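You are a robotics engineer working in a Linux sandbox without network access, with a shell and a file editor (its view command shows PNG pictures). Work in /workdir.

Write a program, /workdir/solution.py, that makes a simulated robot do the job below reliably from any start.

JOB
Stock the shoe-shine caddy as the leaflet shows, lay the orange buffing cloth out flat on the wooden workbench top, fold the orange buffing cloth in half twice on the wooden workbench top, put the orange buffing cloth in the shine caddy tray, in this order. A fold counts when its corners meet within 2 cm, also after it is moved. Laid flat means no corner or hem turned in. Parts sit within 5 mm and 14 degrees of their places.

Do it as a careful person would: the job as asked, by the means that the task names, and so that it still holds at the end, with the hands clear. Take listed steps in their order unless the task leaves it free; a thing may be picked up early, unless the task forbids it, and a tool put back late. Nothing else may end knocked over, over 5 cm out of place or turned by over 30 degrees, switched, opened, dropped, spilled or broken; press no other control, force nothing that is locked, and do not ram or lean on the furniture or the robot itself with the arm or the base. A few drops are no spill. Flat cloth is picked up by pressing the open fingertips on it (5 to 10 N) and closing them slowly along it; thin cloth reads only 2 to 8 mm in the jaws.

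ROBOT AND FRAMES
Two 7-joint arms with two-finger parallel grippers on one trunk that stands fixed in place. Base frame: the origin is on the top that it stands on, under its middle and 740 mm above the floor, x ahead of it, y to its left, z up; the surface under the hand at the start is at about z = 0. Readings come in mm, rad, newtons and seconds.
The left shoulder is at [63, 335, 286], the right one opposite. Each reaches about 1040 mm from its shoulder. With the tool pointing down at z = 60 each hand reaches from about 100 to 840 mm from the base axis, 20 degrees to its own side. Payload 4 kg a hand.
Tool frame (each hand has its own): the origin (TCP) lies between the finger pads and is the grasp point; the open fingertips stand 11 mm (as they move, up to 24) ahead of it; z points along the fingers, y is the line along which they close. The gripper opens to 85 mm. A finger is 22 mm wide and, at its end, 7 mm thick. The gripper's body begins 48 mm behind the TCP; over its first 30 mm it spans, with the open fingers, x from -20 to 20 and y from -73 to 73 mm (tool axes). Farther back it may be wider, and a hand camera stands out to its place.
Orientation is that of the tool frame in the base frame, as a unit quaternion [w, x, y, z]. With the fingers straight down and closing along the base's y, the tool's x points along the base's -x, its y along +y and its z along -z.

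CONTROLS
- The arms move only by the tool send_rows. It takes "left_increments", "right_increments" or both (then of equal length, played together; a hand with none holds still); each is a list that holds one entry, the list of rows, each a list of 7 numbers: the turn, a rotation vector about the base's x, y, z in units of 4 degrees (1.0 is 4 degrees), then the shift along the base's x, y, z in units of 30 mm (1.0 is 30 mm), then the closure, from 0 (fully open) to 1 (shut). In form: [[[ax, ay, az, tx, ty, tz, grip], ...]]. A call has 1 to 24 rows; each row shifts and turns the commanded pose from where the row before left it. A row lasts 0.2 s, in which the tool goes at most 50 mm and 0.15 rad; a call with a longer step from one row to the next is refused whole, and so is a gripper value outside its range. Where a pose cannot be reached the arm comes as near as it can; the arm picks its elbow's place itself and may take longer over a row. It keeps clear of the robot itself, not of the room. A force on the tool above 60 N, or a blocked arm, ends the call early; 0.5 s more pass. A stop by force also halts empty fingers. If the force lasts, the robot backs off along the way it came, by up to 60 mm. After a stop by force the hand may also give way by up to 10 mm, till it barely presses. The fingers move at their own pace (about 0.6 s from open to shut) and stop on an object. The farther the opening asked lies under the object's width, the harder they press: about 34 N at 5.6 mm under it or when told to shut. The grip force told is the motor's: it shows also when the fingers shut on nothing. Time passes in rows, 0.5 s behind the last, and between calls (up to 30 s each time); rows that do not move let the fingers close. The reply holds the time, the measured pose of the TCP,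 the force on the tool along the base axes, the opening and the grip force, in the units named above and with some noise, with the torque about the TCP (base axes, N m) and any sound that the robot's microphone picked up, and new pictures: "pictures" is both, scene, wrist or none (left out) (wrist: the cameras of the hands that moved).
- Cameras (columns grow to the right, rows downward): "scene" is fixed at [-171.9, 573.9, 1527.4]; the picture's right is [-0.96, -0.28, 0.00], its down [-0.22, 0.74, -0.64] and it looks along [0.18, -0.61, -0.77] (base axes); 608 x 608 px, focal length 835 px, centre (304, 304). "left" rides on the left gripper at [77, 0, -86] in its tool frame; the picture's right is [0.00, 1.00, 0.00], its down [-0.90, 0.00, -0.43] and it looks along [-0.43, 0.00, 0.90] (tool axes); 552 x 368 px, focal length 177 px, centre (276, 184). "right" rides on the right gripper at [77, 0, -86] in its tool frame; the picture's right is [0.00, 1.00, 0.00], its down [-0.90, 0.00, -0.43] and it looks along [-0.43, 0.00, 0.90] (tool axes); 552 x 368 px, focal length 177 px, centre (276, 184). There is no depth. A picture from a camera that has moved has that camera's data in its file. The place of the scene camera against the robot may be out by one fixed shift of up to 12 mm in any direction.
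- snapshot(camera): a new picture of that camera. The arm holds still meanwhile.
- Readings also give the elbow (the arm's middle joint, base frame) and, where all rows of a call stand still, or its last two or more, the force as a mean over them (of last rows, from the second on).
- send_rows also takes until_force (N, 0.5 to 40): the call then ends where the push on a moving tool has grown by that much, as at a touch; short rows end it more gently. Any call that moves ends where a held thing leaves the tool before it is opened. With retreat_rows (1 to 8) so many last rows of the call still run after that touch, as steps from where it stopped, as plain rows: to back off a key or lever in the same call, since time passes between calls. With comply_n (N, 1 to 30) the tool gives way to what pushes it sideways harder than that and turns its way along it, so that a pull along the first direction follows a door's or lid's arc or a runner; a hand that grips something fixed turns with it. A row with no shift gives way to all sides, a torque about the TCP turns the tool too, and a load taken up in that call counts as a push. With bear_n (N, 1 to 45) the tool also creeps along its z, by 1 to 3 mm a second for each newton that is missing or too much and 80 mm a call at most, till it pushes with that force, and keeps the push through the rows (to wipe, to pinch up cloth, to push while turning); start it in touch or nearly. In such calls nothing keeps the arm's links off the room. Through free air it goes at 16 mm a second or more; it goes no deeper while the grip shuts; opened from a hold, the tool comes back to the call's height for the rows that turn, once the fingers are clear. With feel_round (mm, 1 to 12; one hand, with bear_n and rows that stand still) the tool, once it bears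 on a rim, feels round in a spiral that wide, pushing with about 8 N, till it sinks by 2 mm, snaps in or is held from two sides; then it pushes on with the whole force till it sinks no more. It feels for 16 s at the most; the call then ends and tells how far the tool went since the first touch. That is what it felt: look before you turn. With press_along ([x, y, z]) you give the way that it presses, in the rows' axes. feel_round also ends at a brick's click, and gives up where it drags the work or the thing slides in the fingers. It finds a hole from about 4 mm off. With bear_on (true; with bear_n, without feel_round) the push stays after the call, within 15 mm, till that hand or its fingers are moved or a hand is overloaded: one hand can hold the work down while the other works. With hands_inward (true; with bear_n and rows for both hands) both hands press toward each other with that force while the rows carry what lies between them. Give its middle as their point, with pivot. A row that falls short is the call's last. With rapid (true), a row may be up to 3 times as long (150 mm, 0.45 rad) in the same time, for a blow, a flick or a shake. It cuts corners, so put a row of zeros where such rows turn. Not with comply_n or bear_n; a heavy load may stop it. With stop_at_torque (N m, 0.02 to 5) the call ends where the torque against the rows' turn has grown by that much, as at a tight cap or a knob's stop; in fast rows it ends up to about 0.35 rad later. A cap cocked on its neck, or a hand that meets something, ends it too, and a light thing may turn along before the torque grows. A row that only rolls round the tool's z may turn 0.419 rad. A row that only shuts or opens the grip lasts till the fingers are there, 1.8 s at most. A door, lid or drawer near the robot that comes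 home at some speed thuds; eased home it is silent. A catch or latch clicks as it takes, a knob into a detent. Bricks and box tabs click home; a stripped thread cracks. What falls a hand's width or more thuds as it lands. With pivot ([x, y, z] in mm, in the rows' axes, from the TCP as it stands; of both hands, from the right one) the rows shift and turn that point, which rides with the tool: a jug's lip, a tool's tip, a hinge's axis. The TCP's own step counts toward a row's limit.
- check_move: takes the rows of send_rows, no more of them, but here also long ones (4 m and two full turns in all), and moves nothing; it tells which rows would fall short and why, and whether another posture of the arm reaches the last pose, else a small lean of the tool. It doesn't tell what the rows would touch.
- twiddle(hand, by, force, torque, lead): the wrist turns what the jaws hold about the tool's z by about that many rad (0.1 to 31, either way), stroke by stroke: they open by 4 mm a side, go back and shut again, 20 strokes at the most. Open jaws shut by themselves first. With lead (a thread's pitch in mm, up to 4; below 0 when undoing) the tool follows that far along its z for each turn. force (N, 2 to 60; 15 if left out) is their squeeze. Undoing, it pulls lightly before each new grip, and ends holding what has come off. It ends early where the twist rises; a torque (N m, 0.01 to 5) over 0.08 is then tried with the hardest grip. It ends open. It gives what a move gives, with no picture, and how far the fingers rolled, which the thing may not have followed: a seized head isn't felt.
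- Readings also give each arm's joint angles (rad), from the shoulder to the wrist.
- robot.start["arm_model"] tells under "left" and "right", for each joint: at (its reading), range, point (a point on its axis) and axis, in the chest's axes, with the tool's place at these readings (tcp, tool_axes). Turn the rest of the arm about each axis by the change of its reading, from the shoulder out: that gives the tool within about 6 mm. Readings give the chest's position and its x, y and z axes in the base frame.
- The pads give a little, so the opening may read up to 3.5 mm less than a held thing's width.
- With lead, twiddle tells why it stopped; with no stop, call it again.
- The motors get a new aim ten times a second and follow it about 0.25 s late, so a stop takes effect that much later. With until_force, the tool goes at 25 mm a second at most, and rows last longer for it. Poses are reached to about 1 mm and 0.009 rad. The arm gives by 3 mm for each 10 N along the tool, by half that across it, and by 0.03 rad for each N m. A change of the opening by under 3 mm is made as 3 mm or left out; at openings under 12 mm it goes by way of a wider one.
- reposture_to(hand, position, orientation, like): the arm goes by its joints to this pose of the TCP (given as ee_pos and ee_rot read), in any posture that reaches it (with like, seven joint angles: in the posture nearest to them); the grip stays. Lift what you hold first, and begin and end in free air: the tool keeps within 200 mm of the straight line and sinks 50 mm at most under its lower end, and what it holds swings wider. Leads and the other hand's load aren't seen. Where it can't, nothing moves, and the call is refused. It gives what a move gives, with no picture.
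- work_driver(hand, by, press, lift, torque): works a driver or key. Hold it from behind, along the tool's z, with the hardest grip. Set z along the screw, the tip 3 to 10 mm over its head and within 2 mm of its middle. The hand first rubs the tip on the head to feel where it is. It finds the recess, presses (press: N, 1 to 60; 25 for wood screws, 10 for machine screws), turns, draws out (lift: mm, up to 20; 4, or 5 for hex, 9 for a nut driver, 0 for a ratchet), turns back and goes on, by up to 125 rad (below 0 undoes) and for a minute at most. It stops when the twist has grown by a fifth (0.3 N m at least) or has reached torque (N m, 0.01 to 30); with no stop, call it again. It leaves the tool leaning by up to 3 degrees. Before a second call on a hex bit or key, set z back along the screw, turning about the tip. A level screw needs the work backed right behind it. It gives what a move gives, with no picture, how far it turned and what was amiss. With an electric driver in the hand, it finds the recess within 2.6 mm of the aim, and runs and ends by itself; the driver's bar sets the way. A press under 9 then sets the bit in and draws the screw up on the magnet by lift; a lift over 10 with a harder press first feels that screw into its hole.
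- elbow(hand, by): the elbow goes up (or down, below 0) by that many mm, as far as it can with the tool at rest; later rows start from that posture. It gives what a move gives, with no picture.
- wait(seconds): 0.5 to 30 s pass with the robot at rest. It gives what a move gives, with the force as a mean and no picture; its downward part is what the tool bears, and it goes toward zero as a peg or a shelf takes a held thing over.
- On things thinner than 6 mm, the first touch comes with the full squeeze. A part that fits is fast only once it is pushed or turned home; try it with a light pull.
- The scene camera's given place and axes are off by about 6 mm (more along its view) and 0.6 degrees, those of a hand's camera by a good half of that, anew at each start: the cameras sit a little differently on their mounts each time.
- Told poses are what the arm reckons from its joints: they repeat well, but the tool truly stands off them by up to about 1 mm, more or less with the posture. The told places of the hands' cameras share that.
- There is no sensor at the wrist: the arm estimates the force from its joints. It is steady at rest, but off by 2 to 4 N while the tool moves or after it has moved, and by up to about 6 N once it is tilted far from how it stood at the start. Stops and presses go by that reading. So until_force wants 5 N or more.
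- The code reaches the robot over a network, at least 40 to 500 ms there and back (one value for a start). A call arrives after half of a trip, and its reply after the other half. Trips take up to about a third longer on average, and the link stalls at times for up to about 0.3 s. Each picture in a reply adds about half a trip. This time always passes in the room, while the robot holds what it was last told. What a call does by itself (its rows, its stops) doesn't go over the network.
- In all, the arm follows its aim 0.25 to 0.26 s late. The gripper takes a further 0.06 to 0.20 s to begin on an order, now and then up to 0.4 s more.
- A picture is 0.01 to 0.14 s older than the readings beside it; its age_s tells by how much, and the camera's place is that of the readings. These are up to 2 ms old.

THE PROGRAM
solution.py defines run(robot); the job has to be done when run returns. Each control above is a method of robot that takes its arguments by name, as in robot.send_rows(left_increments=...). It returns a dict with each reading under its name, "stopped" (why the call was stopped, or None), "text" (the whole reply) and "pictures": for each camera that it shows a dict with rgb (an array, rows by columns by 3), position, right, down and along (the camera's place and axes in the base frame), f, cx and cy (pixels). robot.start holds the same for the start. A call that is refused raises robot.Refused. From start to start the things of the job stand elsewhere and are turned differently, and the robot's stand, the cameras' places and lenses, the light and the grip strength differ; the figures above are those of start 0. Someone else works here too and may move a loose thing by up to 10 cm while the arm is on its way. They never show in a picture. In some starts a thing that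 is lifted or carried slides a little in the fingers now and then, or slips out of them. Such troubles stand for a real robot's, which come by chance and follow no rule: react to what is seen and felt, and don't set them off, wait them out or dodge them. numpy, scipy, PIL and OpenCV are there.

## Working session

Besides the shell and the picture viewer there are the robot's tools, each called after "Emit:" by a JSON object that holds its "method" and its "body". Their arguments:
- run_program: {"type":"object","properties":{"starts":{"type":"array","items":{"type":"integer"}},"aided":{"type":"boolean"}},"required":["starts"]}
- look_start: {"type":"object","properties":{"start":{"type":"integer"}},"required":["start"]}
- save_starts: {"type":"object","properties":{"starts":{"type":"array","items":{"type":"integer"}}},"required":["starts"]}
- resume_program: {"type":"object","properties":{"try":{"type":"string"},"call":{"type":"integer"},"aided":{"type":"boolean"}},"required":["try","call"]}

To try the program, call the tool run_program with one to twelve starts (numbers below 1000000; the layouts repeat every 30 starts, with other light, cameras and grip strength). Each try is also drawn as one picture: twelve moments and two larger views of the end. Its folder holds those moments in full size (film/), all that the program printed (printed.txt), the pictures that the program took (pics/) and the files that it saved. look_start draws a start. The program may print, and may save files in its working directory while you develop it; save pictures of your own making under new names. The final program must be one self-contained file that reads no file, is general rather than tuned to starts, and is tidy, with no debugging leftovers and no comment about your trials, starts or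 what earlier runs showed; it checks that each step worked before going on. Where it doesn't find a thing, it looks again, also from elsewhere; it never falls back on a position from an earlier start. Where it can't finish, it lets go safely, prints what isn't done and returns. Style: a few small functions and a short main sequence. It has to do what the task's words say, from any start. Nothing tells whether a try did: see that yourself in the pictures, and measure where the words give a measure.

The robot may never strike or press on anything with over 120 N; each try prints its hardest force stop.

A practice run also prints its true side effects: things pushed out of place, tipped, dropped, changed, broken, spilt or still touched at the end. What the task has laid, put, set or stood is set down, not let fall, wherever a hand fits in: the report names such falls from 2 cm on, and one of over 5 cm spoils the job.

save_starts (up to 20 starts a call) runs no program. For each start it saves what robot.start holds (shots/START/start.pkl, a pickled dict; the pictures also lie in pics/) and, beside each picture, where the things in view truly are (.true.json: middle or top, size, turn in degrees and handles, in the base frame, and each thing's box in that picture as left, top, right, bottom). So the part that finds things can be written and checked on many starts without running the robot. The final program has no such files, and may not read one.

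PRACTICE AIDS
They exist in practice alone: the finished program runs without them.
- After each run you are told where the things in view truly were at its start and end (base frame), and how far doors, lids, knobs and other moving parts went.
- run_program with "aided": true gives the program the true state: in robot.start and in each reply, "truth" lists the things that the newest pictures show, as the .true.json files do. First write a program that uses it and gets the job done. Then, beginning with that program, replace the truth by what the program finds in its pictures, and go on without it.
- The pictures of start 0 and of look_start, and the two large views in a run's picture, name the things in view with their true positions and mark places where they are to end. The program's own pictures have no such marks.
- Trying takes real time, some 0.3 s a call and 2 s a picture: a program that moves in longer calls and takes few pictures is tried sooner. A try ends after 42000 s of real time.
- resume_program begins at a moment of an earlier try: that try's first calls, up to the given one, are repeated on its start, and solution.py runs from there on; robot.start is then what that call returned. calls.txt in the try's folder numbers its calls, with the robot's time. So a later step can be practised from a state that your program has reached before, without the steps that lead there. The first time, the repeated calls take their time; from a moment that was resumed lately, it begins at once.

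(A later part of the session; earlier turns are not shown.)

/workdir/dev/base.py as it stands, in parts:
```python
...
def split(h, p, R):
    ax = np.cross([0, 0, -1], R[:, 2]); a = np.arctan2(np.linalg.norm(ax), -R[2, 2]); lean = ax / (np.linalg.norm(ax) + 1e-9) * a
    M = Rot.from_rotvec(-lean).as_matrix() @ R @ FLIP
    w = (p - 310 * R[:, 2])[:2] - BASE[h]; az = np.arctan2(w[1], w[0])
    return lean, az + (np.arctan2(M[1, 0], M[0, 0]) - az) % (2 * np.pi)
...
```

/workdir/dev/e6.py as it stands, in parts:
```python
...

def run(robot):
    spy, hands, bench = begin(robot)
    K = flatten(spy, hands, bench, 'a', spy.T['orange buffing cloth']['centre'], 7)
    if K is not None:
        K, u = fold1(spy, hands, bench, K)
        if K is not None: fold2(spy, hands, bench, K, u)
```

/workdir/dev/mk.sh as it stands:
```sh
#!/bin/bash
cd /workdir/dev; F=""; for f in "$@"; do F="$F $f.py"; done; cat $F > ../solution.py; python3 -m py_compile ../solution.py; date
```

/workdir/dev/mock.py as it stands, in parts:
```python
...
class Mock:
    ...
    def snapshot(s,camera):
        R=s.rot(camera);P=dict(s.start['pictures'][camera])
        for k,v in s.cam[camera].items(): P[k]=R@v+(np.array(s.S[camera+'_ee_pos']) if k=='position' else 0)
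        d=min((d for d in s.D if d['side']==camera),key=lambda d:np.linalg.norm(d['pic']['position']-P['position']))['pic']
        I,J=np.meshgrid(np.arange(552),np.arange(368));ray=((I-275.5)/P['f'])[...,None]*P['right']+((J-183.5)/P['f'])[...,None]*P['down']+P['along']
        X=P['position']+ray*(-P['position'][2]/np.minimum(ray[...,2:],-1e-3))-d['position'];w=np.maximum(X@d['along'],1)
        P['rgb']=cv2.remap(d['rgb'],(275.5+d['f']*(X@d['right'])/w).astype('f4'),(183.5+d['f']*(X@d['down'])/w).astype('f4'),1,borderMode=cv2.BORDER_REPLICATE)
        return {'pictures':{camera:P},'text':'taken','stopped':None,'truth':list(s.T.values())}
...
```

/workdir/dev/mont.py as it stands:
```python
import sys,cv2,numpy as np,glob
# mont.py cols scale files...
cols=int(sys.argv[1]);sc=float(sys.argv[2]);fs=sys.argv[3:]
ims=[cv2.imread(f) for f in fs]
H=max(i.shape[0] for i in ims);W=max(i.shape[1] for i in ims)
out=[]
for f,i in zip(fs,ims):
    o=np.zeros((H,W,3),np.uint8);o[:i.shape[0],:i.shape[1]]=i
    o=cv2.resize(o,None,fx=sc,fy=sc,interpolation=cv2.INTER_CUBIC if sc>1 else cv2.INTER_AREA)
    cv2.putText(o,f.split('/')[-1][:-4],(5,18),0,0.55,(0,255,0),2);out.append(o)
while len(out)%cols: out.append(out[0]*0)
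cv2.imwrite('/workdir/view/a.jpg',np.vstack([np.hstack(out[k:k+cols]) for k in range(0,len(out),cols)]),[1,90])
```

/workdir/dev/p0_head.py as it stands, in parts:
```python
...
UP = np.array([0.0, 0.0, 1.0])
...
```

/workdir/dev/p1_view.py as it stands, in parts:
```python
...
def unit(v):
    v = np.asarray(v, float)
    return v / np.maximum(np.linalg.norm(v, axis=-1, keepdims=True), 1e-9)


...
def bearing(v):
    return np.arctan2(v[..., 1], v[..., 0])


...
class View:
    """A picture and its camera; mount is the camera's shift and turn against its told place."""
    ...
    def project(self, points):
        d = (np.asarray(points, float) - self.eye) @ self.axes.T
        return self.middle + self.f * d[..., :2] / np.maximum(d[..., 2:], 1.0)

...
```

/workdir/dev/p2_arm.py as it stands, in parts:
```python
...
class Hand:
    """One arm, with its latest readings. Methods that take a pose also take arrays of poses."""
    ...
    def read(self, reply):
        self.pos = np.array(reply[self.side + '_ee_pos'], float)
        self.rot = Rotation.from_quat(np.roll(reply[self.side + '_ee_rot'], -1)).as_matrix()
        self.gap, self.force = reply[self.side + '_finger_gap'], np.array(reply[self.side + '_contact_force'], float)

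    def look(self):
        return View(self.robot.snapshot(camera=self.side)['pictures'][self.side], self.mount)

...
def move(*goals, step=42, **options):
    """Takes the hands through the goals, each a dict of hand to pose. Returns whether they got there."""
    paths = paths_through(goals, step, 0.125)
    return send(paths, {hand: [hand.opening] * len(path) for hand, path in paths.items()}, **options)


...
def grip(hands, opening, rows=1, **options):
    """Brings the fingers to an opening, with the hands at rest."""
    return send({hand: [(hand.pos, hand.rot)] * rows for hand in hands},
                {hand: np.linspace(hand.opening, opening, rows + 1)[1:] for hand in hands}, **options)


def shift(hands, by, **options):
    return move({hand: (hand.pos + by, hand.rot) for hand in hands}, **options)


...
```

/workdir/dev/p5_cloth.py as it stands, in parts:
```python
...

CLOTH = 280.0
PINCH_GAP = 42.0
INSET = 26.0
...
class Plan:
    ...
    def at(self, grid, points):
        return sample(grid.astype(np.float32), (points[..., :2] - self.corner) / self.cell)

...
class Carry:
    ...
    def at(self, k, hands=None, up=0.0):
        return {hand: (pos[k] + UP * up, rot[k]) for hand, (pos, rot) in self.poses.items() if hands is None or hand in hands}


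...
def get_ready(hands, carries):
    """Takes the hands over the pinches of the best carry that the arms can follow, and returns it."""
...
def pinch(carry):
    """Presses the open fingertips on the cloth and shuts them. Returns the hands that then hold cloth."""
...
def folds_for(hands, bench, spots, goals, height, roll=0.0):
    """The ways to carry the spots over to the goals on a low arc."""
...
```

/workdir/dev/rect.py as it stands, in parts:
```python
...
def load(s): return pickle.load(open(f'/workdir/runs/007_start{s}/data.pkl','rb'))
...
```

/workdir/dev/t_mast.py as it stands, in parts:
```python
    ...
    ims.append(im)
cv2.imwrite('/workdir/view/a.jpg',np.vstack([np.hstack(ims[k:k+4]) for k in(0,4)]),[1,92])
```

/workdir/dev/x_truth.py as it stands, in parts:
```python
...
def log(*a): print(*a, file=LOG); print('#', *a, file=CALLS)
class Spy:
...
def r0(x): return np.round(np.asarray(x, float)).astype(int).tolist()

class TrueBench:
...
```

Emit:
{"method": "run_program", "body": {"starts": [0,1,3,4,5,7], "aided": true}}

```text
start 0: the program ran to its end; ended at 303 s after 106 calls; force stops 0; side effects: none; picture: runs/012_start0/film.png
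truly, at the start (base frame, mm): black polish tin middle [50.0, -776.0, 21.0], turned -118.0 degrees; tan polish tin middle [200.0, -712.0, 24.0], turned -90.0 degrees; leather cream bottle middle [117.0, -712.0, 48.0], turned -90.0 degrees; polish dauber middle [282.0, -753.0, 55.0], turned -126.0 degrees; orange buffing cloth middle [165.0, -146.0, 23.0], its own corners [[127.0, -121.0, 1.0], [72.0, -190.0, 13.0], [191.0, -102.0, 31.0], [194.0, -26.0, 1.0]], 22% lying open; wooden workbench top top [340.0, -340.0, 0.0], turned -90.0 degrees; shine caddy tray top [181.0, -535.0, 18.0], turned -90.0 degrees; shining board middle [145.0, -590.0, 6.0], turned -90.0 degrees; blue work t-shirt middle [482.0, 143.0, 44.0], its own corners (two of the hem, then the upper outer ends) [[388.0, 135.0, 4.0], [492.0, 161.0, 2.0], [401.0, 14.0, 12.0], [413.0, 202.0, 1.0]], the middle of its top edge [592.0, 111.0, 4.0], 12% lying open; wooden shine caddy middle [145.0, -535.0, 28.0], turned -90.0 degrees; caddy leaflet middle [479.0, -377.0, 133.0], turned -105.0 degrees
truly, at the end (base frame, mm): black polish tin middle [50.0, -776.0, 21.0], turned -118.0 degrees; tan polish tin middle [200.0, -712.0, 24.0], turned -90.0 degrees; leather cream bottle middle [117.0, -712.0, 48.0], turned -90.0 degrees; polish dauber middle [282.0, -753.0, 55.0], turned -126.0 degrees; orange buffing cloth middle [334.0, 1.0, 10.0], its own corners [[364.0, -67.0, 6.0], [400.0, -61.0, 1.0], [276.0, 64.0, 15.0], [330.0, -39.0, 15.0]], 20% lying open; wooden workbench top top [340.0, -340.0, 0.0], turned -90.0 degrees; shine caddy tray top [181.0, -535.0, 18.0], turned -90.0 degrees; caddy leaflet middle [479.0, -377.0, 133.0], turned -105.0 degrees; wooden shine caddy middle [145.0, -535.0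, 28.0], turned -90.0 degrees; shining board middle [145.0, -590.0, 6.0], turned -90.0 degrees; blue work t-shirt middle [482.0, 143.0, 44.0], its own corners (two of the hem, then the upper outer ends) [[388.0, 135.0, 4.0], [492.0, 161.0, 2.0], [401.0, 14.0, 12.0], [413.0, 202.0, 1.0]], the middle of its top edge [592.0, 111.0, 4.0], 12% lying open

start 1: the program ran to its end; ended at 344 s after 117 calls; force stops 0; side effects: none; picture: runs/012_start1/film.png
truly, at the start (base frame, mm): black polish tin middle [8.0, -728.0, 24.0], turned -45.0 degrees; tan polish tin middle [93.0, -728.0, 24.0], turned 13.0 degrees; leather cream bottle middle [110.0, -807.0, 36.0], turned 30.0 degrees; polish dauber middle [343.0, -722.0, 13.0], turned 95.0 degrees; orange buffing cloth middle [244.0, -180.0, 19.0], its own corners [[196.0, -141.0, 1.0], [143.0, -215.0, 11.0], [290.0, -169.0, 1.0], [268.0, -67.0, 2.0]], 23% lying open; wooden workbench top top [340.0, -340.0, 0.0], turned -90.0 degrees; shine caddy tray top [181.0, -535.0, 18.0], turned -90.0 degrees; caddy leaflet middle [500.0, -375.0, 133.0], turned -94.0 degrees; blue work t-shirt middle [482.0, 143.0, 44.0], its own corners (two of the hem, then the upper outer ends) [[388.0, 135.0, 4.0], [492.0, 162.0, 2.0], [401.0, 14.0, 12.0], [413.0, 202.0, 1.0]], the middle of its top edge [592.0, 111.0, 4.0], 12% lying open; wooden shine caddy middle [145.0, -535.0, 28.0], turned -90.0 degrees; shining board middle [145.0, -590.0, 6.0], turned -90.0 degrees
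truly, at the end (base frame, mm): black polish tin middle [8.0, -728.0, 24.0], turned -45.0 degrees; tan polish tin middle [93.0, -728.0, 24.0], turned 13.0 degrees; leather cream bottle middle [110.0, -807.0, 36.0], turned 30.0 degrees; polish dauber middle [343.0, -722.0, 13.0], turned 95.0 degrees; orange buffing cloth middle [226.0, -11.0, 12.0], its own corners [[247.0, -36.0, 1.0], [223.0, 99.0, 1.0], [145.0, -109.0, 19.0], [211.0, 95.0, 34.0]], 33% lying open; wooden workbench top top [340.0, -340.0, 0.0], turned -90.0 degrees; shine caddy tray top [181.0, -535.0, 18.0], turned -90.0 degrees; blue work t-shirt middle [482.0, 143.0, 44.0], its own corners (two of the hem, then the upper outer ends) [[388.0, 135.0, 4.0], [492.0, 162.0, 2.0], [401.0, 14.0, 12.0], [413.0, 202.0, 1.0]], the middle of its top edge [592.0, 111.0, 4.0], 12% lying open; caddy leaflet middle [500.0, -375.0, 133.0], turned -94.0 degrees; wooden shine caddy middle [145.0, -535.0, 28.0], turned -90.0 degrees; shining board middle [145.0, -590.0, 6.0], turned -90.0 degrees

start 3: the program ran to its end; ended at 304 s after 121 calls; force stops 0; side effects: buffing cloth is still touched; picture: runs/012_start3/film.png
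truly, at the start (base frame, mm): black polish tin middle [13.0, -775.0, 21.0], turned -149.0 degrees; tan polish tin middle [138.0, -784.0, 19.0], turned -27.0 degrees; leather cream bottle middle [117.0, -712.0, 48.0], turned -90.0 degrees; polish dauber middle [232.0, -752.0, 55.0], turned 76.0 degrees; orange buffing cloth middle [254.0, -198.0, 18.0], its own corners [[209.0, -168.0, 1.0], [153.0, -216.0, 11.0], [315.0, -170.0, 1.0], [297.0, -103.0, 2.0]], 22% lying open; wooden workbench top top [340.0, -340.0, 0.0], turned -90.0 degrees; shine caddy tray top [181.0, -535.0, 18.0], turned -90.0 degrees; caddy leaflet middle [442.0, -398.0, 133.0], turned -90.0 degrees; blue work t-shirt middle [482.0, 143.0, 44.0], its own corners (two of the hem, then the upper outer ends) [[388.0, 135.0, 4.0], [492.0, 161.0, 2.0], [401.0, 14.0, 12.0], [413.0, 202.0, 1.0]], the middle of its top edge [592.0, 111.0, 4.0], 12% lying open; wooden shine caddy middle [145.0, -535.0, 28.0], turned -90.0 degrees; shining board middle [145.0, -590.0, 6.0], turned -90.0 degrees
truly, at the end (base frame, mm): black polish tin middle [13.0, -775.0, 21.0], turned -149.0 degrees; tan polish tin middle [138.0, -784.0, 19.0], turned -27.0 degrees; leather cream bottle middle [117.0, -712.0, 48.0], turned -90.0 degrees; polish dauber middle [232.0, -752.0, 55.0], turned 76.0 degrees; orange buffing cloth middle [197.0, -87.0, 3.0], its own corners [[405.0, -98.0, 1.0], [220.0, 101.0, 1.0], [-13.0, -66.0, 2.0], [172.0, -286.0, 1.0]], 95% lying open; wooden workbench top top [340.0, -340.0, 0.0], turned -90.0 degrees; shine caddy tray top [181.0, -535.0, 18.0], turned -90.0 degrees; blue work t-shirt middle [482.0, 143.0, 44.0], its own corners (two of the hem, then the upper outer ends) [[388.0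, 135.0, 4.0], [492.0, 161.0, 2.0], [401.0, 14.0, 12.0], [413.0, 202.0, 1.0]], the middle of its top edge [592.0, 111.0, 4.0], 12% lying open; caddy leaflet middle [445.0, -400.0, 133.0], turned -90.0 degrees

start 4: the program ran to its end; ended at 281 s after 104 calls; force stops 0; side effects: none; picture: runs/012_start4/film.png
truly, at the start (base frame, mm): black polish tin middle [-7.0, -734.0, 24.0], turned -136.0 degrees; tan polish tin middle [171.0, -735.0, 24.0], turned 16.0 degrees; leather cream bottle middle [101.0, -732.0, 48.0], turned 78.0 degrees; polish dauber middle [260.0, -726.0, 55.0], turned -9.0 degrees; orange buffing cloth middle [218.0, -194.0, 19.0], its own corners [[175.0, -154.0, 1.0], [120.0, -196.0, 22.0], [293.0, -180.0, 3.0], [304.0, -129.0, 11.0]], 25% lying open; wooden workbench top top [340.0, -340.0, 0.0], turned -90.0 degrees; shine caddy tray top [181.0, -535.0, 18.0], turned -90.0 degrees; shining board middle [145.0, -590.0, 6.0], turned -90.0 degrees; wooden shine caddy middle [145.0, -535.0, 28.0], turned -90.0 degrees; blue work t-shirt middle [482.0, 143.0, 44.0], its own corners (two of the hem, then the upper outer ends) [[388.0, 135.0, 4.0], [492.0, 162.0, 2.0], [401.0, 14.0, 12.0], [413.0, 202.0, 1.0]], the middle of its top edge [592.0, 111.0, 4.0], 12% lying open; caddy leaflet middle [487.0, -371.0, 133.0], turned -102.0 degrees
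truly, at the end (base frame, mm): black polish tin middle [-7.0, -734.0, 24.0], turned -136.0 degrees; tan polish tin middle [171.0, -735.0, 24.0], turned 16.0 degrees; leather cream bottle middle [101.0, -732.0, 48.0], turned 78.0 degrees; polish dauber middle [260.0, -726.0, 55.0], turned -9.0 degrees; orange buffing cloth middle [95.0, -116.0, 8.0], its own corners [[94.0, -172.0, 14.0], [53.0, -83.0, 24.0], [47.0, -93.0, 4.0], [23.0, -117.0, 1.0]], 19% lying open; wooden workbench top top [340.0, -340.0, 0.0], turned -90.0 degrees; shine caddy tray top [181.0, -535.0, 18.0], turned -90.0 degrees; caddy leaflet middle [487.0, -371.0, 133.0], turned -102.0 degrees; wooden shine caddy middle [145.0, -535.0, 28.0], turned -90.0 degrees; shining board middle [145.0, -590.0, 6.0], turned -90.0 degrees

start 5: the program ran to its end; ended at 408 s after 132 calls; force stops 0; side effects: none; picture: runs/012_start5/film.png
truly, at the start (base frame, mm): black polish tin middle [-2.0, -763.0, 24.0], turned -179.0 degrees; tan polish tin middle [172.0, -764.0, 24.0], turned -26.0 degrees; leather cream bottle middle [78.0, -786.0, 36.0], turned -23.0 degrees; polish dauber middle [293.0, -745.0, 55.0], turned -73.0 degrees; orange buffing cloth middle [203.0, -126.0, 20.0], its own corners [[145.0, -83.0, 1.0], [104.0, -150.0, 32.0], [241.0, -98.0, 15.0], [267.0, -46.0, 9.0]], 22% lying open; wooden workbench top top [340.0, -340.0, 0.0], turned -90.0 degrees; shine caddy tray top [181.0, -535.0, 18.0], turned -90.0 degrees; caddy leaflet middle [492.0, -365.0, 133.0], turned -79.0 degrees; blue work t-shirt middle [482.0, 143.0, 44.0], its own corners (two of the hem, then the upper outer ends) [[388.0, 135.0, 4.0], [492.0, 161.0, 2.0], [401.0, 14.0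, 12.0], [413.0, 202.0, 1.0]], the middle of its top edge [592.0, 111.0, 4.0], 12% lying open; wooden shine caddy middle [145.0, -535.0, 28.0], turned -90.0 degrees; shining board middle [145.0, -590.0, 6.0], turned -90.0 degrees
truly, at the end (base frame, mm): black polish tin middle [-2.0, -763.0, 24.0], turned -179.0 degrees; tan polish tin middle [172.0, -764.0, 24.0], turned -26.0 degrees; leather cream bottle middle [78.0, -786.0, 36.0], turned -23.0 degrees; polish dauber middle [293.0, -745.0, 55.0], turned -73.0 degrees; orange buffing cloth middle [262.0, -223.0, 10.0], its own corners [[274.0, -282.0, 15.0], [224.0, -235.0, 29.0], [299.0, -323.0, 1.0], [328.0, -263.0, 7.0]], 23% lying open; wooden workbench top top [340.0, -340.0, 0.0], turned -90.0 degrees; shine caddy tray top [181.0, -535.0, 18.0], turned -90.0 degrees; caddy leaflet middle [492.0, -365.0, 133.0], turned -79.0 degrees; wooden shine caddy middle [145.0, -535.0, 28.0], turned -90.0 degrees; shining board middle [145.0, -590.0, 6.0], turned -90.0 degrees

start 7: the program ran to its end; ended at 426 s after 131 calls; force stops 0; side effects: none; picture: runs/012_start7/film.png
truly, at the start (base frame, mm): black polish tin middle [52.0, -732.0, 24.0], turned -83.0 degrees; tan polish tin middle [125.0, -794.0, 12.0], turned -97.0 degrees; leather cream bottle middle [158.0, -720.0, 48.0], turned -101.0 degrees; polish dauber middle [285.0, -720.0, 55.0], turned 178.0 degrees; orange buffing cloth middle [229.0, -167.0, 20.0], its own corners [[191.0, -127.0, 1.0], [135.0, -191.0, 21.0], [256.0, -125.0, 5.0], [277.0, -70.0, 1.0]], 18% lying open; wooden workbench top top [340.0, -340.0, 0.0], turned -90.0 degrees; shine caddy tray top [181.0, -535.0, 18.0], turned -90.0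 degrees; caddy leaflet middle [457.0, -445.0, 133.0], turned -93.0 degrees; blue work t-shirt middle [482.0, 143.0, 44.0], its own corners (two of the hem, then the upper outer ends) [[388.0, 135.0, 4.0], [492.0, 162.0, 2.0], [401.0, 14.0, 12.0], [413.0, 202.0, 1.0]], the middle of its top edge [592.0, 111.0, 4.0], 12% lying open
truly, at the end (base frame, mm): black polish tin middle [52.0, -732.0, 24.0], turned -83.0 degrees; tan polish tin middle [125.0, -794.0, 12.0], turned -97.0 degrees; leather cream bottle middle [158.0, -720.0, 48.0], turned -101.0 degrees; polish dauber middle [285.0, -720.0, 55.0], turned 178.0 degrees; orange buffing cloth middle [327.0, -155.0, 10.0], its own corners [[367.0, -101.0, 1.0], [490.0, -85.0, 3.0], [215.0, -96.0, 1.0], [251.0, -312.0, 1.0]], 47% lying open; wooden workbench top top [340.0, -340.0, 0.0], turned -90.0 degrees; shine caddy tray top [181.0, -535.0, 18.0], turned -90.0 degrees; caddy leaflet middle [457.0, -445.0, 133.0], turned -93.0 degrees; blue work t-shirt middle [482.0, 143.0, 44.0], its own corners (two of the hem, then the upper outer ends) [[388.0, 135.0, 4.0], [492.0, 162.0, 2.0], [401.0, 14.0, 12.0], [413.0, 202.0, 1.0]], the middle of its top edge [592.0, 111.0, 4.0], 12% lying open; wooden shine caddy middle [145.0, -535.0, 28.0], turned -90.0 degrees; shining board middle [145.0, -590.0, 6.0], turned -90.0 degrees
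```

```bash
cd /workdir; cat > dev/tops.py <<'E'
import sys,glob,cv2,numpy as np,os
# tops.py run [scale] : one row of top views per start
R=sorted(glob.glob(f'/workdir/runs/{sys.argv[1]}*'),key=lambda r:int(r.split('start')[1]));sc=float(sys.argv[2]) if len(sys.argv)>2 else .55
pat=sys.argv[3] if len(sys.argv)>3 else 'top_*'
rows=[]
for r in R:
    F=sorted(glob.glob(r+f'/{pat}.png'));row=[]
    for f in F:
        i=cv2.resize(cv2.imread(f),None,fx=sc,fy=sc,interpolation=cv2.INTER_AREA);cv2.putText(i,r.split('start')[1]+':'+f.split('/')[-1][4:-4],(3,14),0,.45,(0,255,0),1);row.append(i)
    if row: rows.append(row)
n=min(max(map(len,rows)),int(1900/rows[0][0].shape[1]));out=[]
for row in rows:
    for k in range(0,len(row),n): out.append(np.hstack((row[k:k+n]+[row[0]*0]*n)[:n]))
cv2.imwrite('/workdir/view/a.jpg',np.vstack(out),[1,90])
E
python3 dev/tops.py 012 .55; for s in 0 1 3 4 5 7; do echo == $s; grep -v "touch\|bear" runs/012_start$s/log.txt | sed 's/own.*open/open/; s/square//' | cut -c1-130 | tr '\n' ';' | cut -c1-1100; echo; done
```

```text
== 0
a0 t 17.9 open 0.22 top 74.0 area 0.24;  [190, -120] 225 n 533 merit 258 room 0 span 0;a1 t 58.4 open 0.42 top 43.0 area 0.48;  [190, -120] 225 n 56 merit 412 room 87 span 260;a2 t 103.2 open 0.55 top 31.0 area 0.64;  [230, -80] 45 n 41 merit 468 room 74 span 198;a3 t 157.3 open 0.71 top 38.0 area 0.82;  [210, 30] 105 n 78 merit 521 room 62 span 240;a4 t 210.7 open 0.94 top 19.0 area 1.08;f1 t 256.7 open 0.41 top 24.0 area 0.47;fold1 True miss (along, across) [-54, -2] [-31, -14] slid [28, 2] [-3, 29];f2 t 302.7 open 0.2 top 45.0 area 0.23;fold2 True spread [37, 158, 45, 177, 75, 116];

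== 1
a0 t 19.5 open 0.23 top 70.0 area 0.26;  [190, -120] 225 n 530 merit 242 room 0 span 0;a1 t 53.1 open 0.17 top 73.0 area 0.21;  [230, -80] 45 n 553 merit 259 room 0 span 0;a2 t 104.2 open 0.33 top 43.0 area 0.39;  ! 119.2 right hand would fall short: row 6, 7 (row 6: joint 4 at its end (1 is at the shoulder); short by 158.0 mm and 0.419 rad;  [230, -40] 15 n 74 merit 529 room 66 span 296;a3 t 171.5 open 0.48 top 35.0 area 0.57;  [230, -80] 45 n 69 merit 494 room 72 span 200;a4 t 225.7 open 0.21 top 49.0 area 0.23;  [190, -120] 225 n 559 merit 251 room 0 span 0;a5 t 268.0 open 0.25 top 39.0 area 0.29;  [190, -120] 225 n 527 merit 221 room 0 span 0;a6 t 310.2 open 0.27 top 35.0 area 0.32;  [230, -80] 45 n 514 merit 213 room 0 span 0;

== 3
a0 t 18.7 open 0.22 top 59.0 area 0.26;  [190, -110] 225 n 529 merit 250 room 0 span 0;a1 t 51.9 open 0.16 top 68.0 area 0.19;  [190, -110] 225 n 565 merit 230 room 0 span 0;a2 t 91.9 open 0.32 top 52.0 area 0.36;  [210, -90] 45 n 54 merit 382 room 85 span 270;a3 t 138.1 open 0.57 top 24.0 area 0.66;  [190, -110] 225 n 86 merit 472 room 67 span 224;a4 t 183.2 open 0.79 top 29.0 area 0.93;  [210, -90] 45 n 41 merit 563 room 78 span 207;a5 t 225.2 open 0.9 top 22.0 area 1.07;  [190, -110] 225 n 83 merit 569 room 102 span 228;a6 t 267.3 open 0.94 top 15.0 area 1.11;  [210, -90] 45 n 72 merit 471 room 87 span 218;

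== 4
a0 t 17.4 open 0.25 top 72.0 area 0.29;  [220, -100] 60 n 535 merit 216 room 0 span 0;a1 t 62.5 open 0.37 top 54.0 area 0.42;  [230, -40] 15 n 78 merit 517 room 100 span 239;a2 t 113.5 open 0.48 top 25.0 area 0.56;  [190, -120] 225 n 38 merit 602 room 97 span 269;a3 t 156.3 open 0.52 top 27.0 area 0.61;  [200, -120] 45 n 64 merit 580 room 78 span 259;a4 t 198.8 open 0.94 top 17.0 area 1.12;f1 t 243.8 open 0.42 top 22.0 area 0.48;fold1 True miss (along, across) [-39, 5] [-33, -12] slid [5, 7] [8, 15];f2 t 281.1 open 0.19 top 39.0 area 0.22;fold2 True spread [98, 92, 91, 23, 51, 34];

== 5
a0 t 21.7 open 0.22 top 76.0 area 0.25;  [210, -100] 60 n 553 merit 263 room 0 span 0;a1 t 64.8 open 0.32 top 53.0 area 0.37;  [190, -110] 45 n 59 merit 470 room 73 span 199;a2 t 128.4 open 0.38 top 55.0 area 0.45;  [210, -100] 240 n 64 merit 477 room 70 span 296;a3 t 172.0 open 0.56 top 35.0 area 0.66;  [190, -110] 45 n 68 merit 577 room 62 span 249;a4 t 225.4 open 0.91 top 22.0 area 1.1;  ! 234.7 right hand would fall short: row 6 (row 6: joint 4 at its end (1 is at the shoulder); short by 113.0 mm and 0.262 rad; a;  ! 256.1 right hand would fall short: row 6, 7 (row 6: the arm would meet the robot's body; short by 195.0 mm and 0.559 rad; anot;  [200, -120] 345 n 23 merit 414 room 59 span 217;a5 t 319.0 open 0.96 top 17.0 area 1.15;f1 t 376.4 open 0.43 top 22.0 area 0.5;fold1 True miss (along, across) [-69, 9] [-25, -13] slid [35, -12] [-14, -13];f2 t 407.5 open 0.23 top 39.0 area 0.28;fold2 True spread [70, 50, 58, 119, 110, 67];

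== 7
a0 t 21.7 open 0.18 top 66.0 area 0.2;  [190, -120] 225 n 527 merit 244 room 0 span 0;a1 t 59.5 open 0.34 top 66.0 area 0.4;  [250, -100] 30 n 50 merit 511 room 62 span 274;a2 t 126.2 open 0.68 top 33.0 area 0.81;  [260, -110] 315 n 79 merit 536 room 58 span 230;a3 t 184.7 open 0.9 top 19.0 area 1.06;  [250, -100] 30 n 75 merit 565 room 72 span 235;a4 t 245.6 open 0.92 top 23.0 area 1.09;  ! 281.4 stopped in row 3 (right hand): the held thing left the tool; the commanded pose is now the measured one;  [190, -120] 225 n 78 merit 508 room 97 span 294;a5 t 318.1 open 0.39 top 59.0 area 0.46;  [250, -100] 30 n 43 merit 503 room 24 span 198;a6 t 376.8 open 0.39 top 40.0 area 0.45;  [260, -110] 315 n 60 merit 454 room 43 span 275;
```

View /workdir/view/a.jpg

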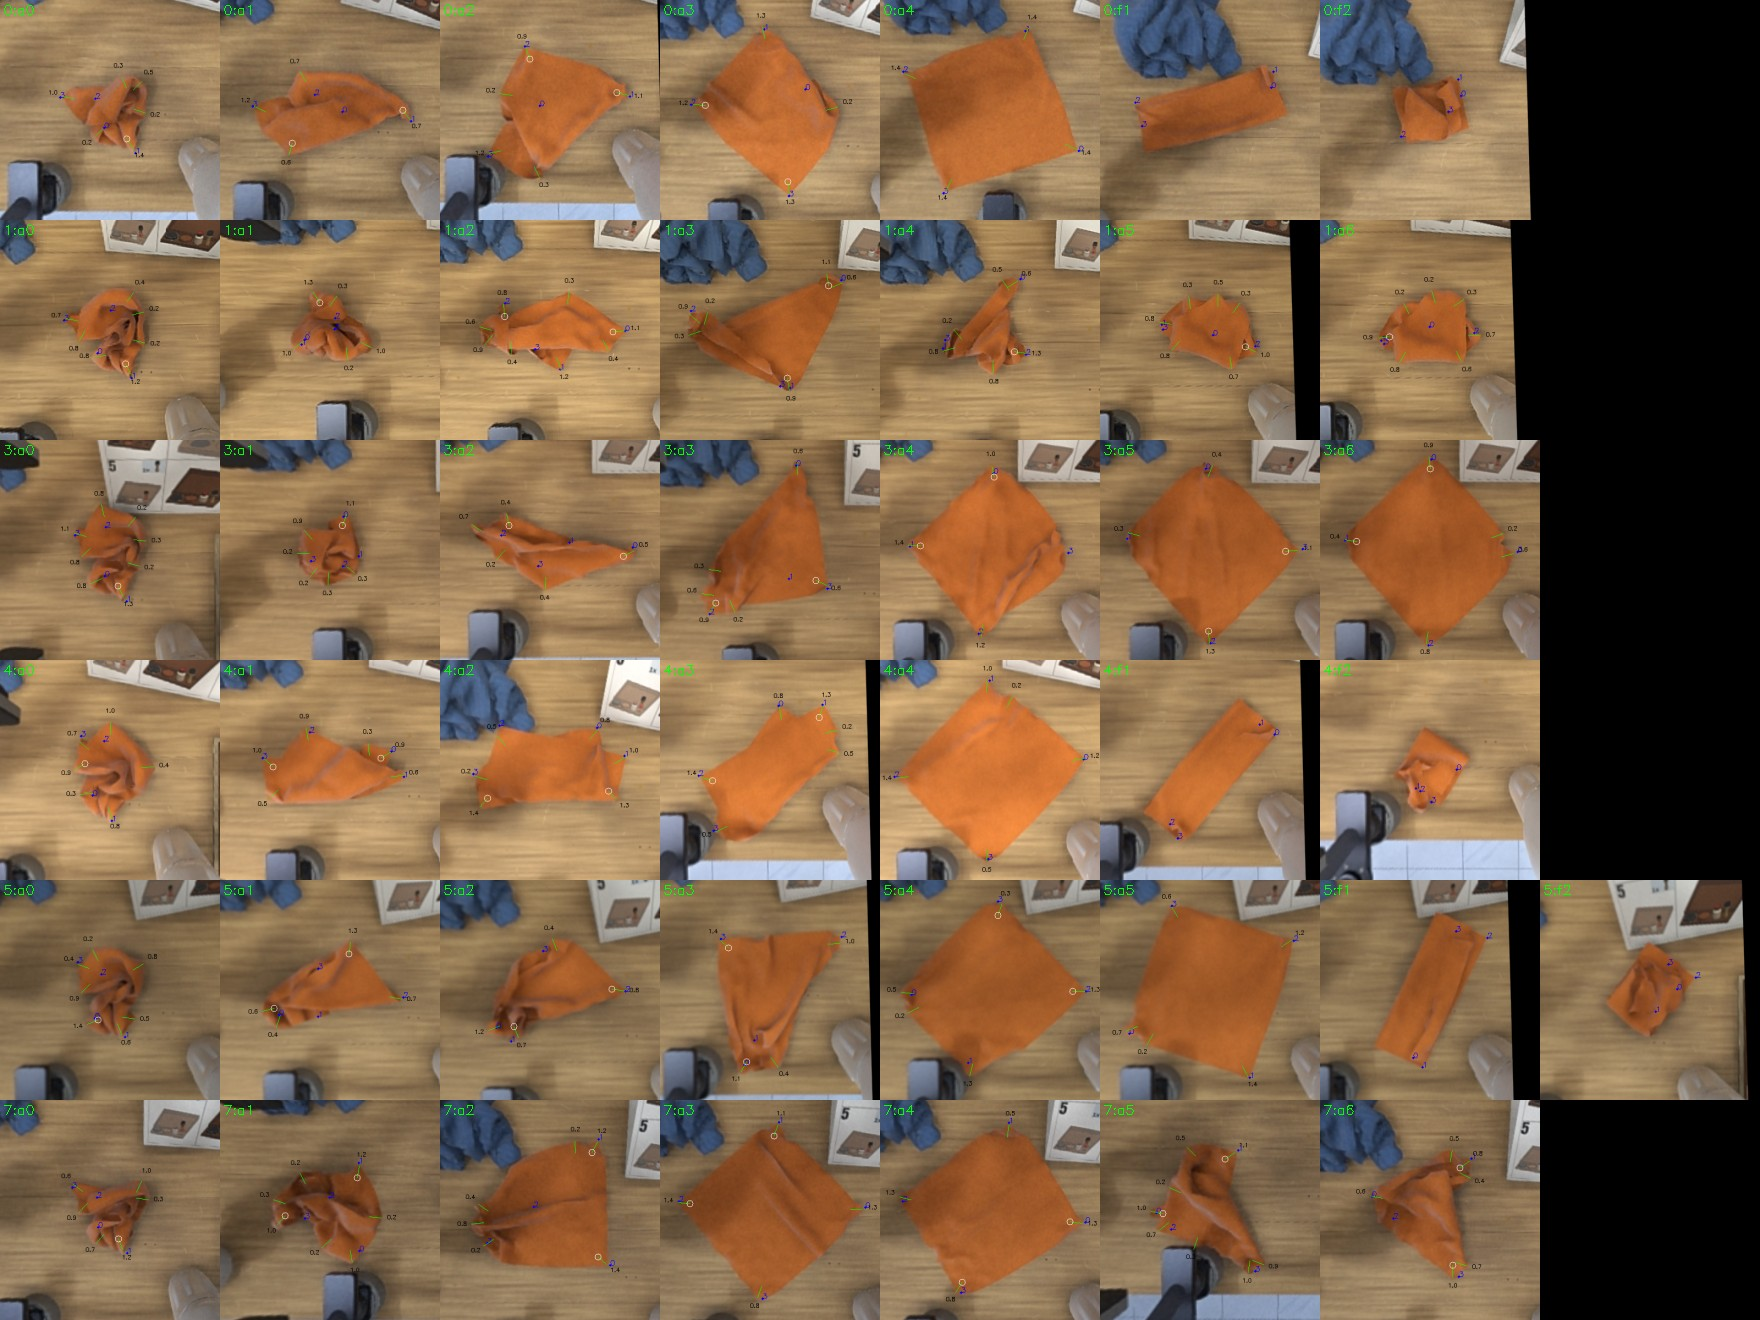

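```bash
cd /workdir
python3 dev/mont.py 4 1.15 runs/012_start{0,4}/top_{a4,f1}.png runs/012_start5/top_{a5,f1}.png runs/012_start3/top_a{5,6}.png; grep -A22 "^# a4" runs/012_start0/moves.txt | cut -c1-190
```

```text
# a4 t 210.7 own [[135, -162, 1], [397, -46, 1], [308, 220, 4], [43, 133, 1]] open 0.94 top 19.0 area 1.08
77 220.7 swing<get_ready repo   l[66.4, 121.5, 334.2] F[0, 0, 0] g84.8
78 225.8 swing<get_ready repo   r[145.7, -137.1, 334.1] F[-1, 0, 2] g39.6
79 225.8 can_move<get_ready chec  
80 228.1 pinch<fold send   l[63.4, 117.5, 105.3] F[-1, -1, 0] g42.3 r[151.2, -135.9, 105.4] F[0, -1, 2] g42.8
81 229.8 pinch<fold send   l[64.5, 117.5, 29.1] F[-1, -1, 1] g42.3 r[150.4, -134.8, 29.6] F[0, 0, 2] g42.8
82 231.1 pinch<fold send {'bear_n': 7}  l[64.4, 117.7, 25.7] F[-1, -1, 2] g42.3 r[149.5, -135.4, 26.5] F[0, 0, 2] g42.8
83 235.0 pinch<fold send {'bear_n': 7}  l[65.1, 113.6, 26.6] F[0, -4, 6] g2.0 r[149.8, -133.6, 25.8] F[-2, 3, 7] g2.4
84 239.8 fold<fold1 send   l[296.8, 196.3, 30.0] F[-1, -1, 1] g2.0 r[377.9, -48.0, 28.0] F[-2, 0, 5] g2.4
85 241.7 let_go<fold send   l[296.6, 196.3, 30.3] F[0, -1, 1] g40.0 r[378.2, -48.1, 28.2] F[1, 1, 5] g40.8
86 243.0 let_go<fold send   l[296.3, 196.4, 69.9] F[-1, -1, 0] g40.5 r[377.8, -47.2, 68.4] F[0, 0, 2] g39.6
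87 245.0 let_go<fold send   l[296.6, 197.1, 309.5] F[0, -1, 1] g40.0 r[377.9, -47.9, 309.8] F[0, 0, 1] g39.6
88 247.9 swing<stand_by repo   r[289.3, -480.5, 390.3] F[0, -1, 1] g39.6
89 255.4 swing<dev_look repo   l[221.3, 36.2, 420.0] F[-1, 0, 1] g40.5
90 256.7 dev_look<fold1 send   l[221.4, 36.2, 420.0] F[-1, 0, 1] g85.2
91 256.7 look<dev_look snap {'camera': 'left'} 
# f1 t 256.7 own [[369, -70, 12], [403, -75, 1], [336, 226, 1], [284, 212, 6]] open 0.41 top 24.0 area 0.47
# fold1 True miss (along, across) [-54, -2] [-31, -14] slid [28, 2] [-3, 29]
92 261.8 swing<stand_by repo   l[290.0, 270.0, 389.8] F[-1, -1, 1] g85.2
93 269.1 swing<get_ready repo   r[258.9, 176.9, 333.8] F[0, 0, 1] g39.6
94 269.1 can_move<get_ready chec  
95 271.2 pinch<fold send   r[259.3, 177.0, 102.2] F[0, 1, 1] g42.8
96 272.7 pinch<fold send   r[258.3, 176.7, 27.4] F[-1, 0, 1] g42.8
```

View /workdir/view/a.jpg

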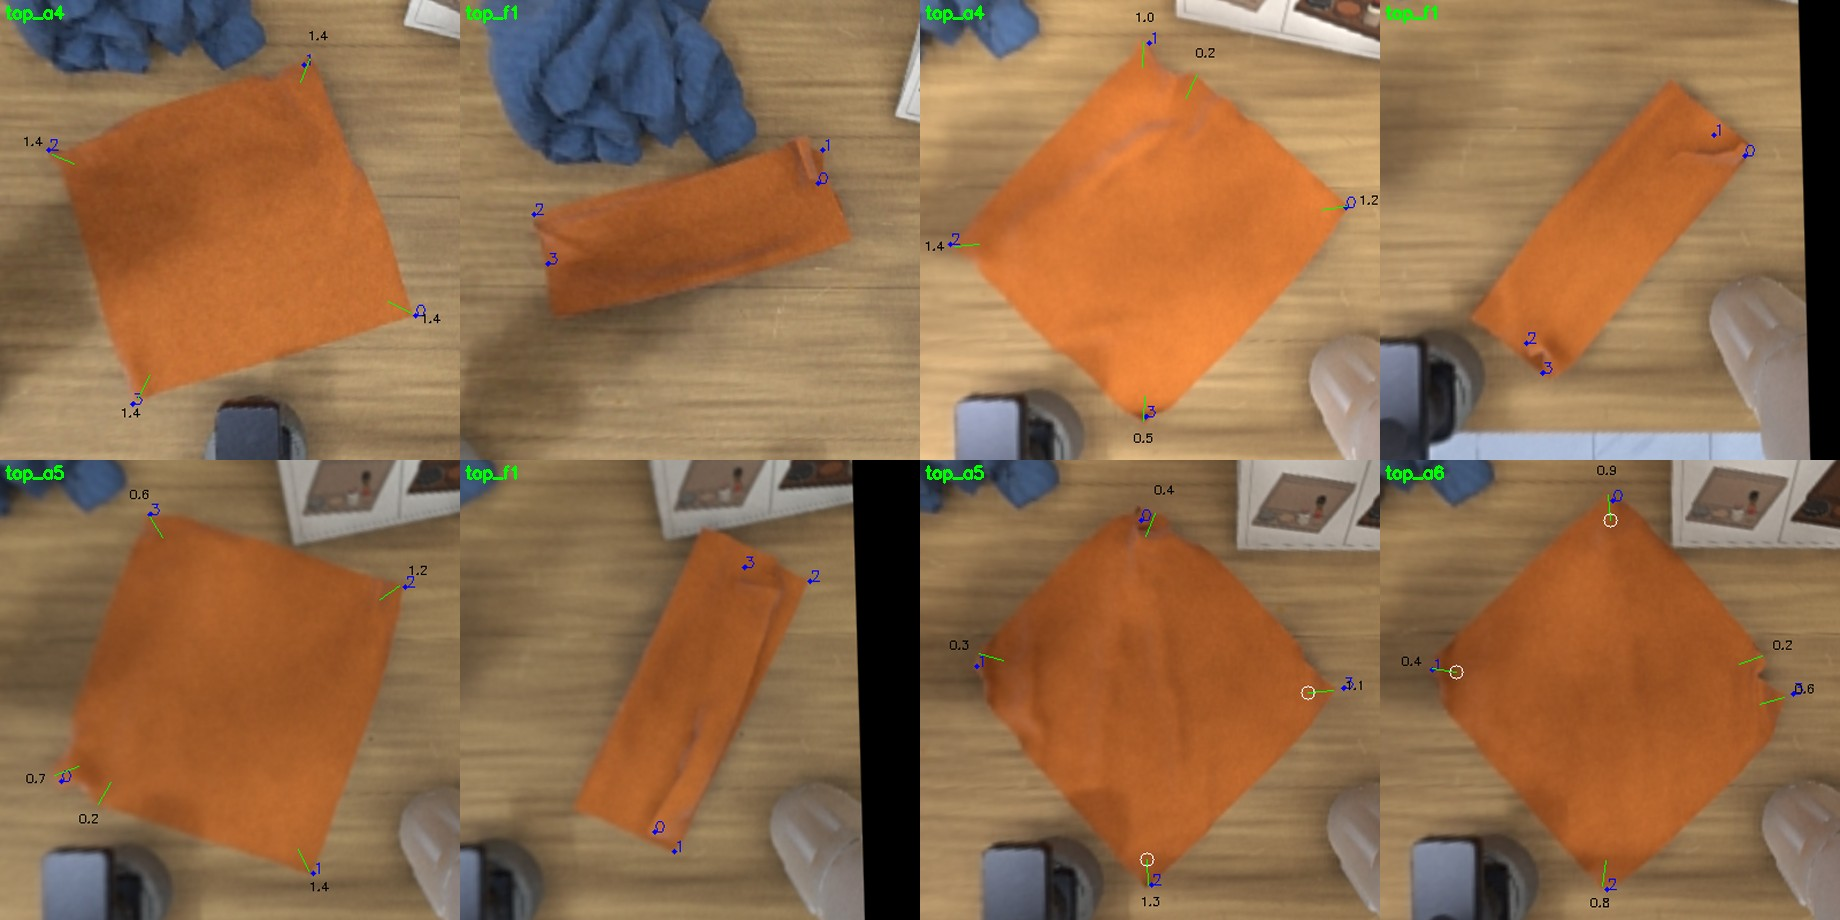

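```bash
cd /workdir && sed -i 's/^CLOTH = 280.0/CLOTH = 300.0/' dev/p5_cloth.py && python3 - <<'E'
import pickle,json,glob
# static truth per layout for resumed runs
T={}
for s in (0,4,5,3):
    T[s]={}
    for f in glob.glob(f'/workdir/shots/{s}/pics/*.true.json'):
        for t in json.load(open(f))['things']: T[s][t['name']]=t
open('/workdir/dev/x_s0.py','w').write('\nSTATIC = '+repr({k:v for k,v in T[0].items() if k in('caddy leaflet','wooden workbench top','blue work t-shirt')})+'\n')
s=open('/workdir/dev/e6.py').read()
open('/workdir/dev/x_flat.py','w').write(s[:s.index('def run(')])
E
cat > dev/e7.py <<'E'

def resumed(robot):
    spy = Spy(robot); spy.T = {**STATIC, **spy.T}
    if 'arm_model' not in spy.start: log(list(spy.start))
    hands = [Hand(spy, s) for s in ('left', 'right')]
    return spy, hands, TrueBench(spy, hands)
def shots(spy, tag):
    P = {c: spy.snapshot(camera=c)['pictures'][c] for c in ('scene', 'left', 'right')}; c = spy.T['orange buffing cloth']; log(tag, r0(c['own_corners']), c['top_z'])
    v = View(P['scene']); m = v.project(c['centre']); sc = cv2.warpAffine(v.rgb, np.array([[1.3, 0, 184 - 1.3 * m[0]], [0, 1.3, 184 - 1.3 * m[1]]]), (368, 368), flags=cv2.INTER_CUBIC)
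    cv2.imwrite(f'seq_{tag}.png', np.vstack([sc, P['left']['rgb'][:300, 92:460], P['right']['rgb'][:300, 92:460]])[:, :, ::-1])
def run(robot):
    spy, hands, bench = resumed(robot); hands[0].look(); K = np.array(spy.T['orange buffing cloth']['own_corners'], float); found = []
    for k in range(4):
        A, B, C, D = np.roll(K * [1, 1, 0] + UP, -k, 0); ins = lambda p, a, b: p + INSET * 0.707 * (unit(a - p) + unit(b - p))
        spots = [(ins(A, B, D), bearing(unit(B - A) + unit(D - A))), (ins(B, A, C), bearing(unit(A - B) + unit(C - B)))]
        for c in folds_for(hands, bench, spots, [ins(D, A, C), ins(C, B, D)], 105): c.k = k; found.append(c)
    c = get_ready(hands, found); held = pinch(c); shots(spy, '1')
    for k in (3, 4, 5, 7): move(*[c.at(j) for j in range(2 if k == 3 else 6 if k == 7 else k, k + 1)], step=20); shots(spy, str(k))
    grip(held, 40, rows=3); shift(held, UP * 40, step=14); shots(spy, '8')
E
dev/mk.sh p0_head p1_view p2_arm p5_cloth x_truth x_s0 e7; sed -n 73,77p runs/012_start0/calls.txt
```

```text
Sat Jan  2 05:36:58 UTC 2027
73 206.6 s reposture_to
74 209.2 s reposture_to
75 210.7 s send_rows
76 210.9 s snapshot
77 220.7 s reposture_to
```

Emit:
{"method": "resume_program", "body": {"try": "012_start0", "call": 75, "aided": true}}

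```text
start 0: the program ran to its end; ended at 256 s after 32 calls; force stops 0; side effects: none; picture: runs/013_start0/film.png
truly, at the start (base frame, mm): black polish tin middle [50.0, -776.0, 21.0], turned -118.0 degrees; tan polish tin middle [200.0, -712.0, 24.0], turned -90.0 degrees; leather cream bottle middle [117.0, -712.0, 48.0], turned -90.0 degrees; polish dauber middle [282.0, -753.0, 55.0], turned -126.0 degrees; orange buffing cloth middle [165.0, -146.0, 23.0], its own corners [[127.0, -121.0, 1.0], [72.0, -190.0, 13.0], [191.0, -102.0, 31.0], [194.0, -26.0, 1.0]], 22% lying open; wooden workbench top top [340.0, -340.0, 0.0], turned -90.0 degrees; shine caddy tray top [181.0, -535.0, 18.0], turned -90.0 degrees; shining board middle [145.0, -590.0, 6.0], turned -90.0 degrees; blue work t-shirt middle [482.0, 143.0, 44.0], its own corners (two of the hem, then the upper outer ends) [[388.0, 135.0, 4.0], [492.0, 161.0, 2.0], [401.0, 14.0, 12.0], [413.0, 202.0, 1.0]], the middle of its top edge [592.0, 111.0, 4.0], 12% lying open; wooden shine caddy middle [145.0, -535.0, 28.0], turned -90.0 degrees; caddy leaflet middle [479.0, -377.0, 133.0], turned -105.0 degrees
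truly, at the end (base frame, mm): black polish tin middle [50.0, -776.0, 21.0], turned -118.0 degrees; tan polish tin middle [200.0, -712.0, 24.0], turned -90.0 degrees; leather cream bottle middle [117.0, -712.0, 48.0], turned -90.0 degrees; polish dauber middle [282.0, -753.0, 55.0], turned -126.0 degrees; orange buffing cloth middle [314.0, 63.0, 4.0], its own corners [[369.0, -51.0, 10.0], [405.0, -77.0, 1.0], [315.0, 225.0, 1.0], [275.0, 206.0, 20.0]], 43% lying open; wooden workbench top top [340.0, -340.0, 0.0], turned -90.0 degrees; shine caddy tray top [181.0, -535.0, 18.0], turned -90.0 degrees; blue work t-shirt middle [482.0, 143.0, 44.0], its own corners (two of the hem, then the upper outer ends) [[388.0, 135.0, 4.0], [492.0, 161.0, 2.0], [401.0, 14.0, 12.0], [413.0, 202.0, 1.0]], the middle of its top edge [592.0, 111.0, 4.0], 12% lying open; caddy leaflet middle [479.0, -377.0, 133.0], turned -105.0 degrees
```

```bash
cd /workdir; cat runs/013_start0/log.txt; python3 dev/mont.py 6 0.85 runs/013_start0/seq_*.png
```

```text
1 [[128, -141, 1], [400, -60, 1], [304, 227, 4], [61, 126, 1]] 19.0
3 [[198, -113, 84], [399, -61, 1], [305, 227, 5], [132, 152, 79]] 105.0
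4 [[245, -94, 107], [399, -61, 1], [306, 227, 5], [177, 166, 103]] 128.0
5 [[291, -76, 85], [399, -61, 1], [306, 227, 5], [222, 181, 79]] 106.0
7 [[357, -42, 4], [404, -66, 1], [317, 225, 5], [289, 204, 8]] 21.0
8 [[369, -51, 10], [405, -77, 1], [315, 225, 1], [275, 206, 20]] 25.0
```

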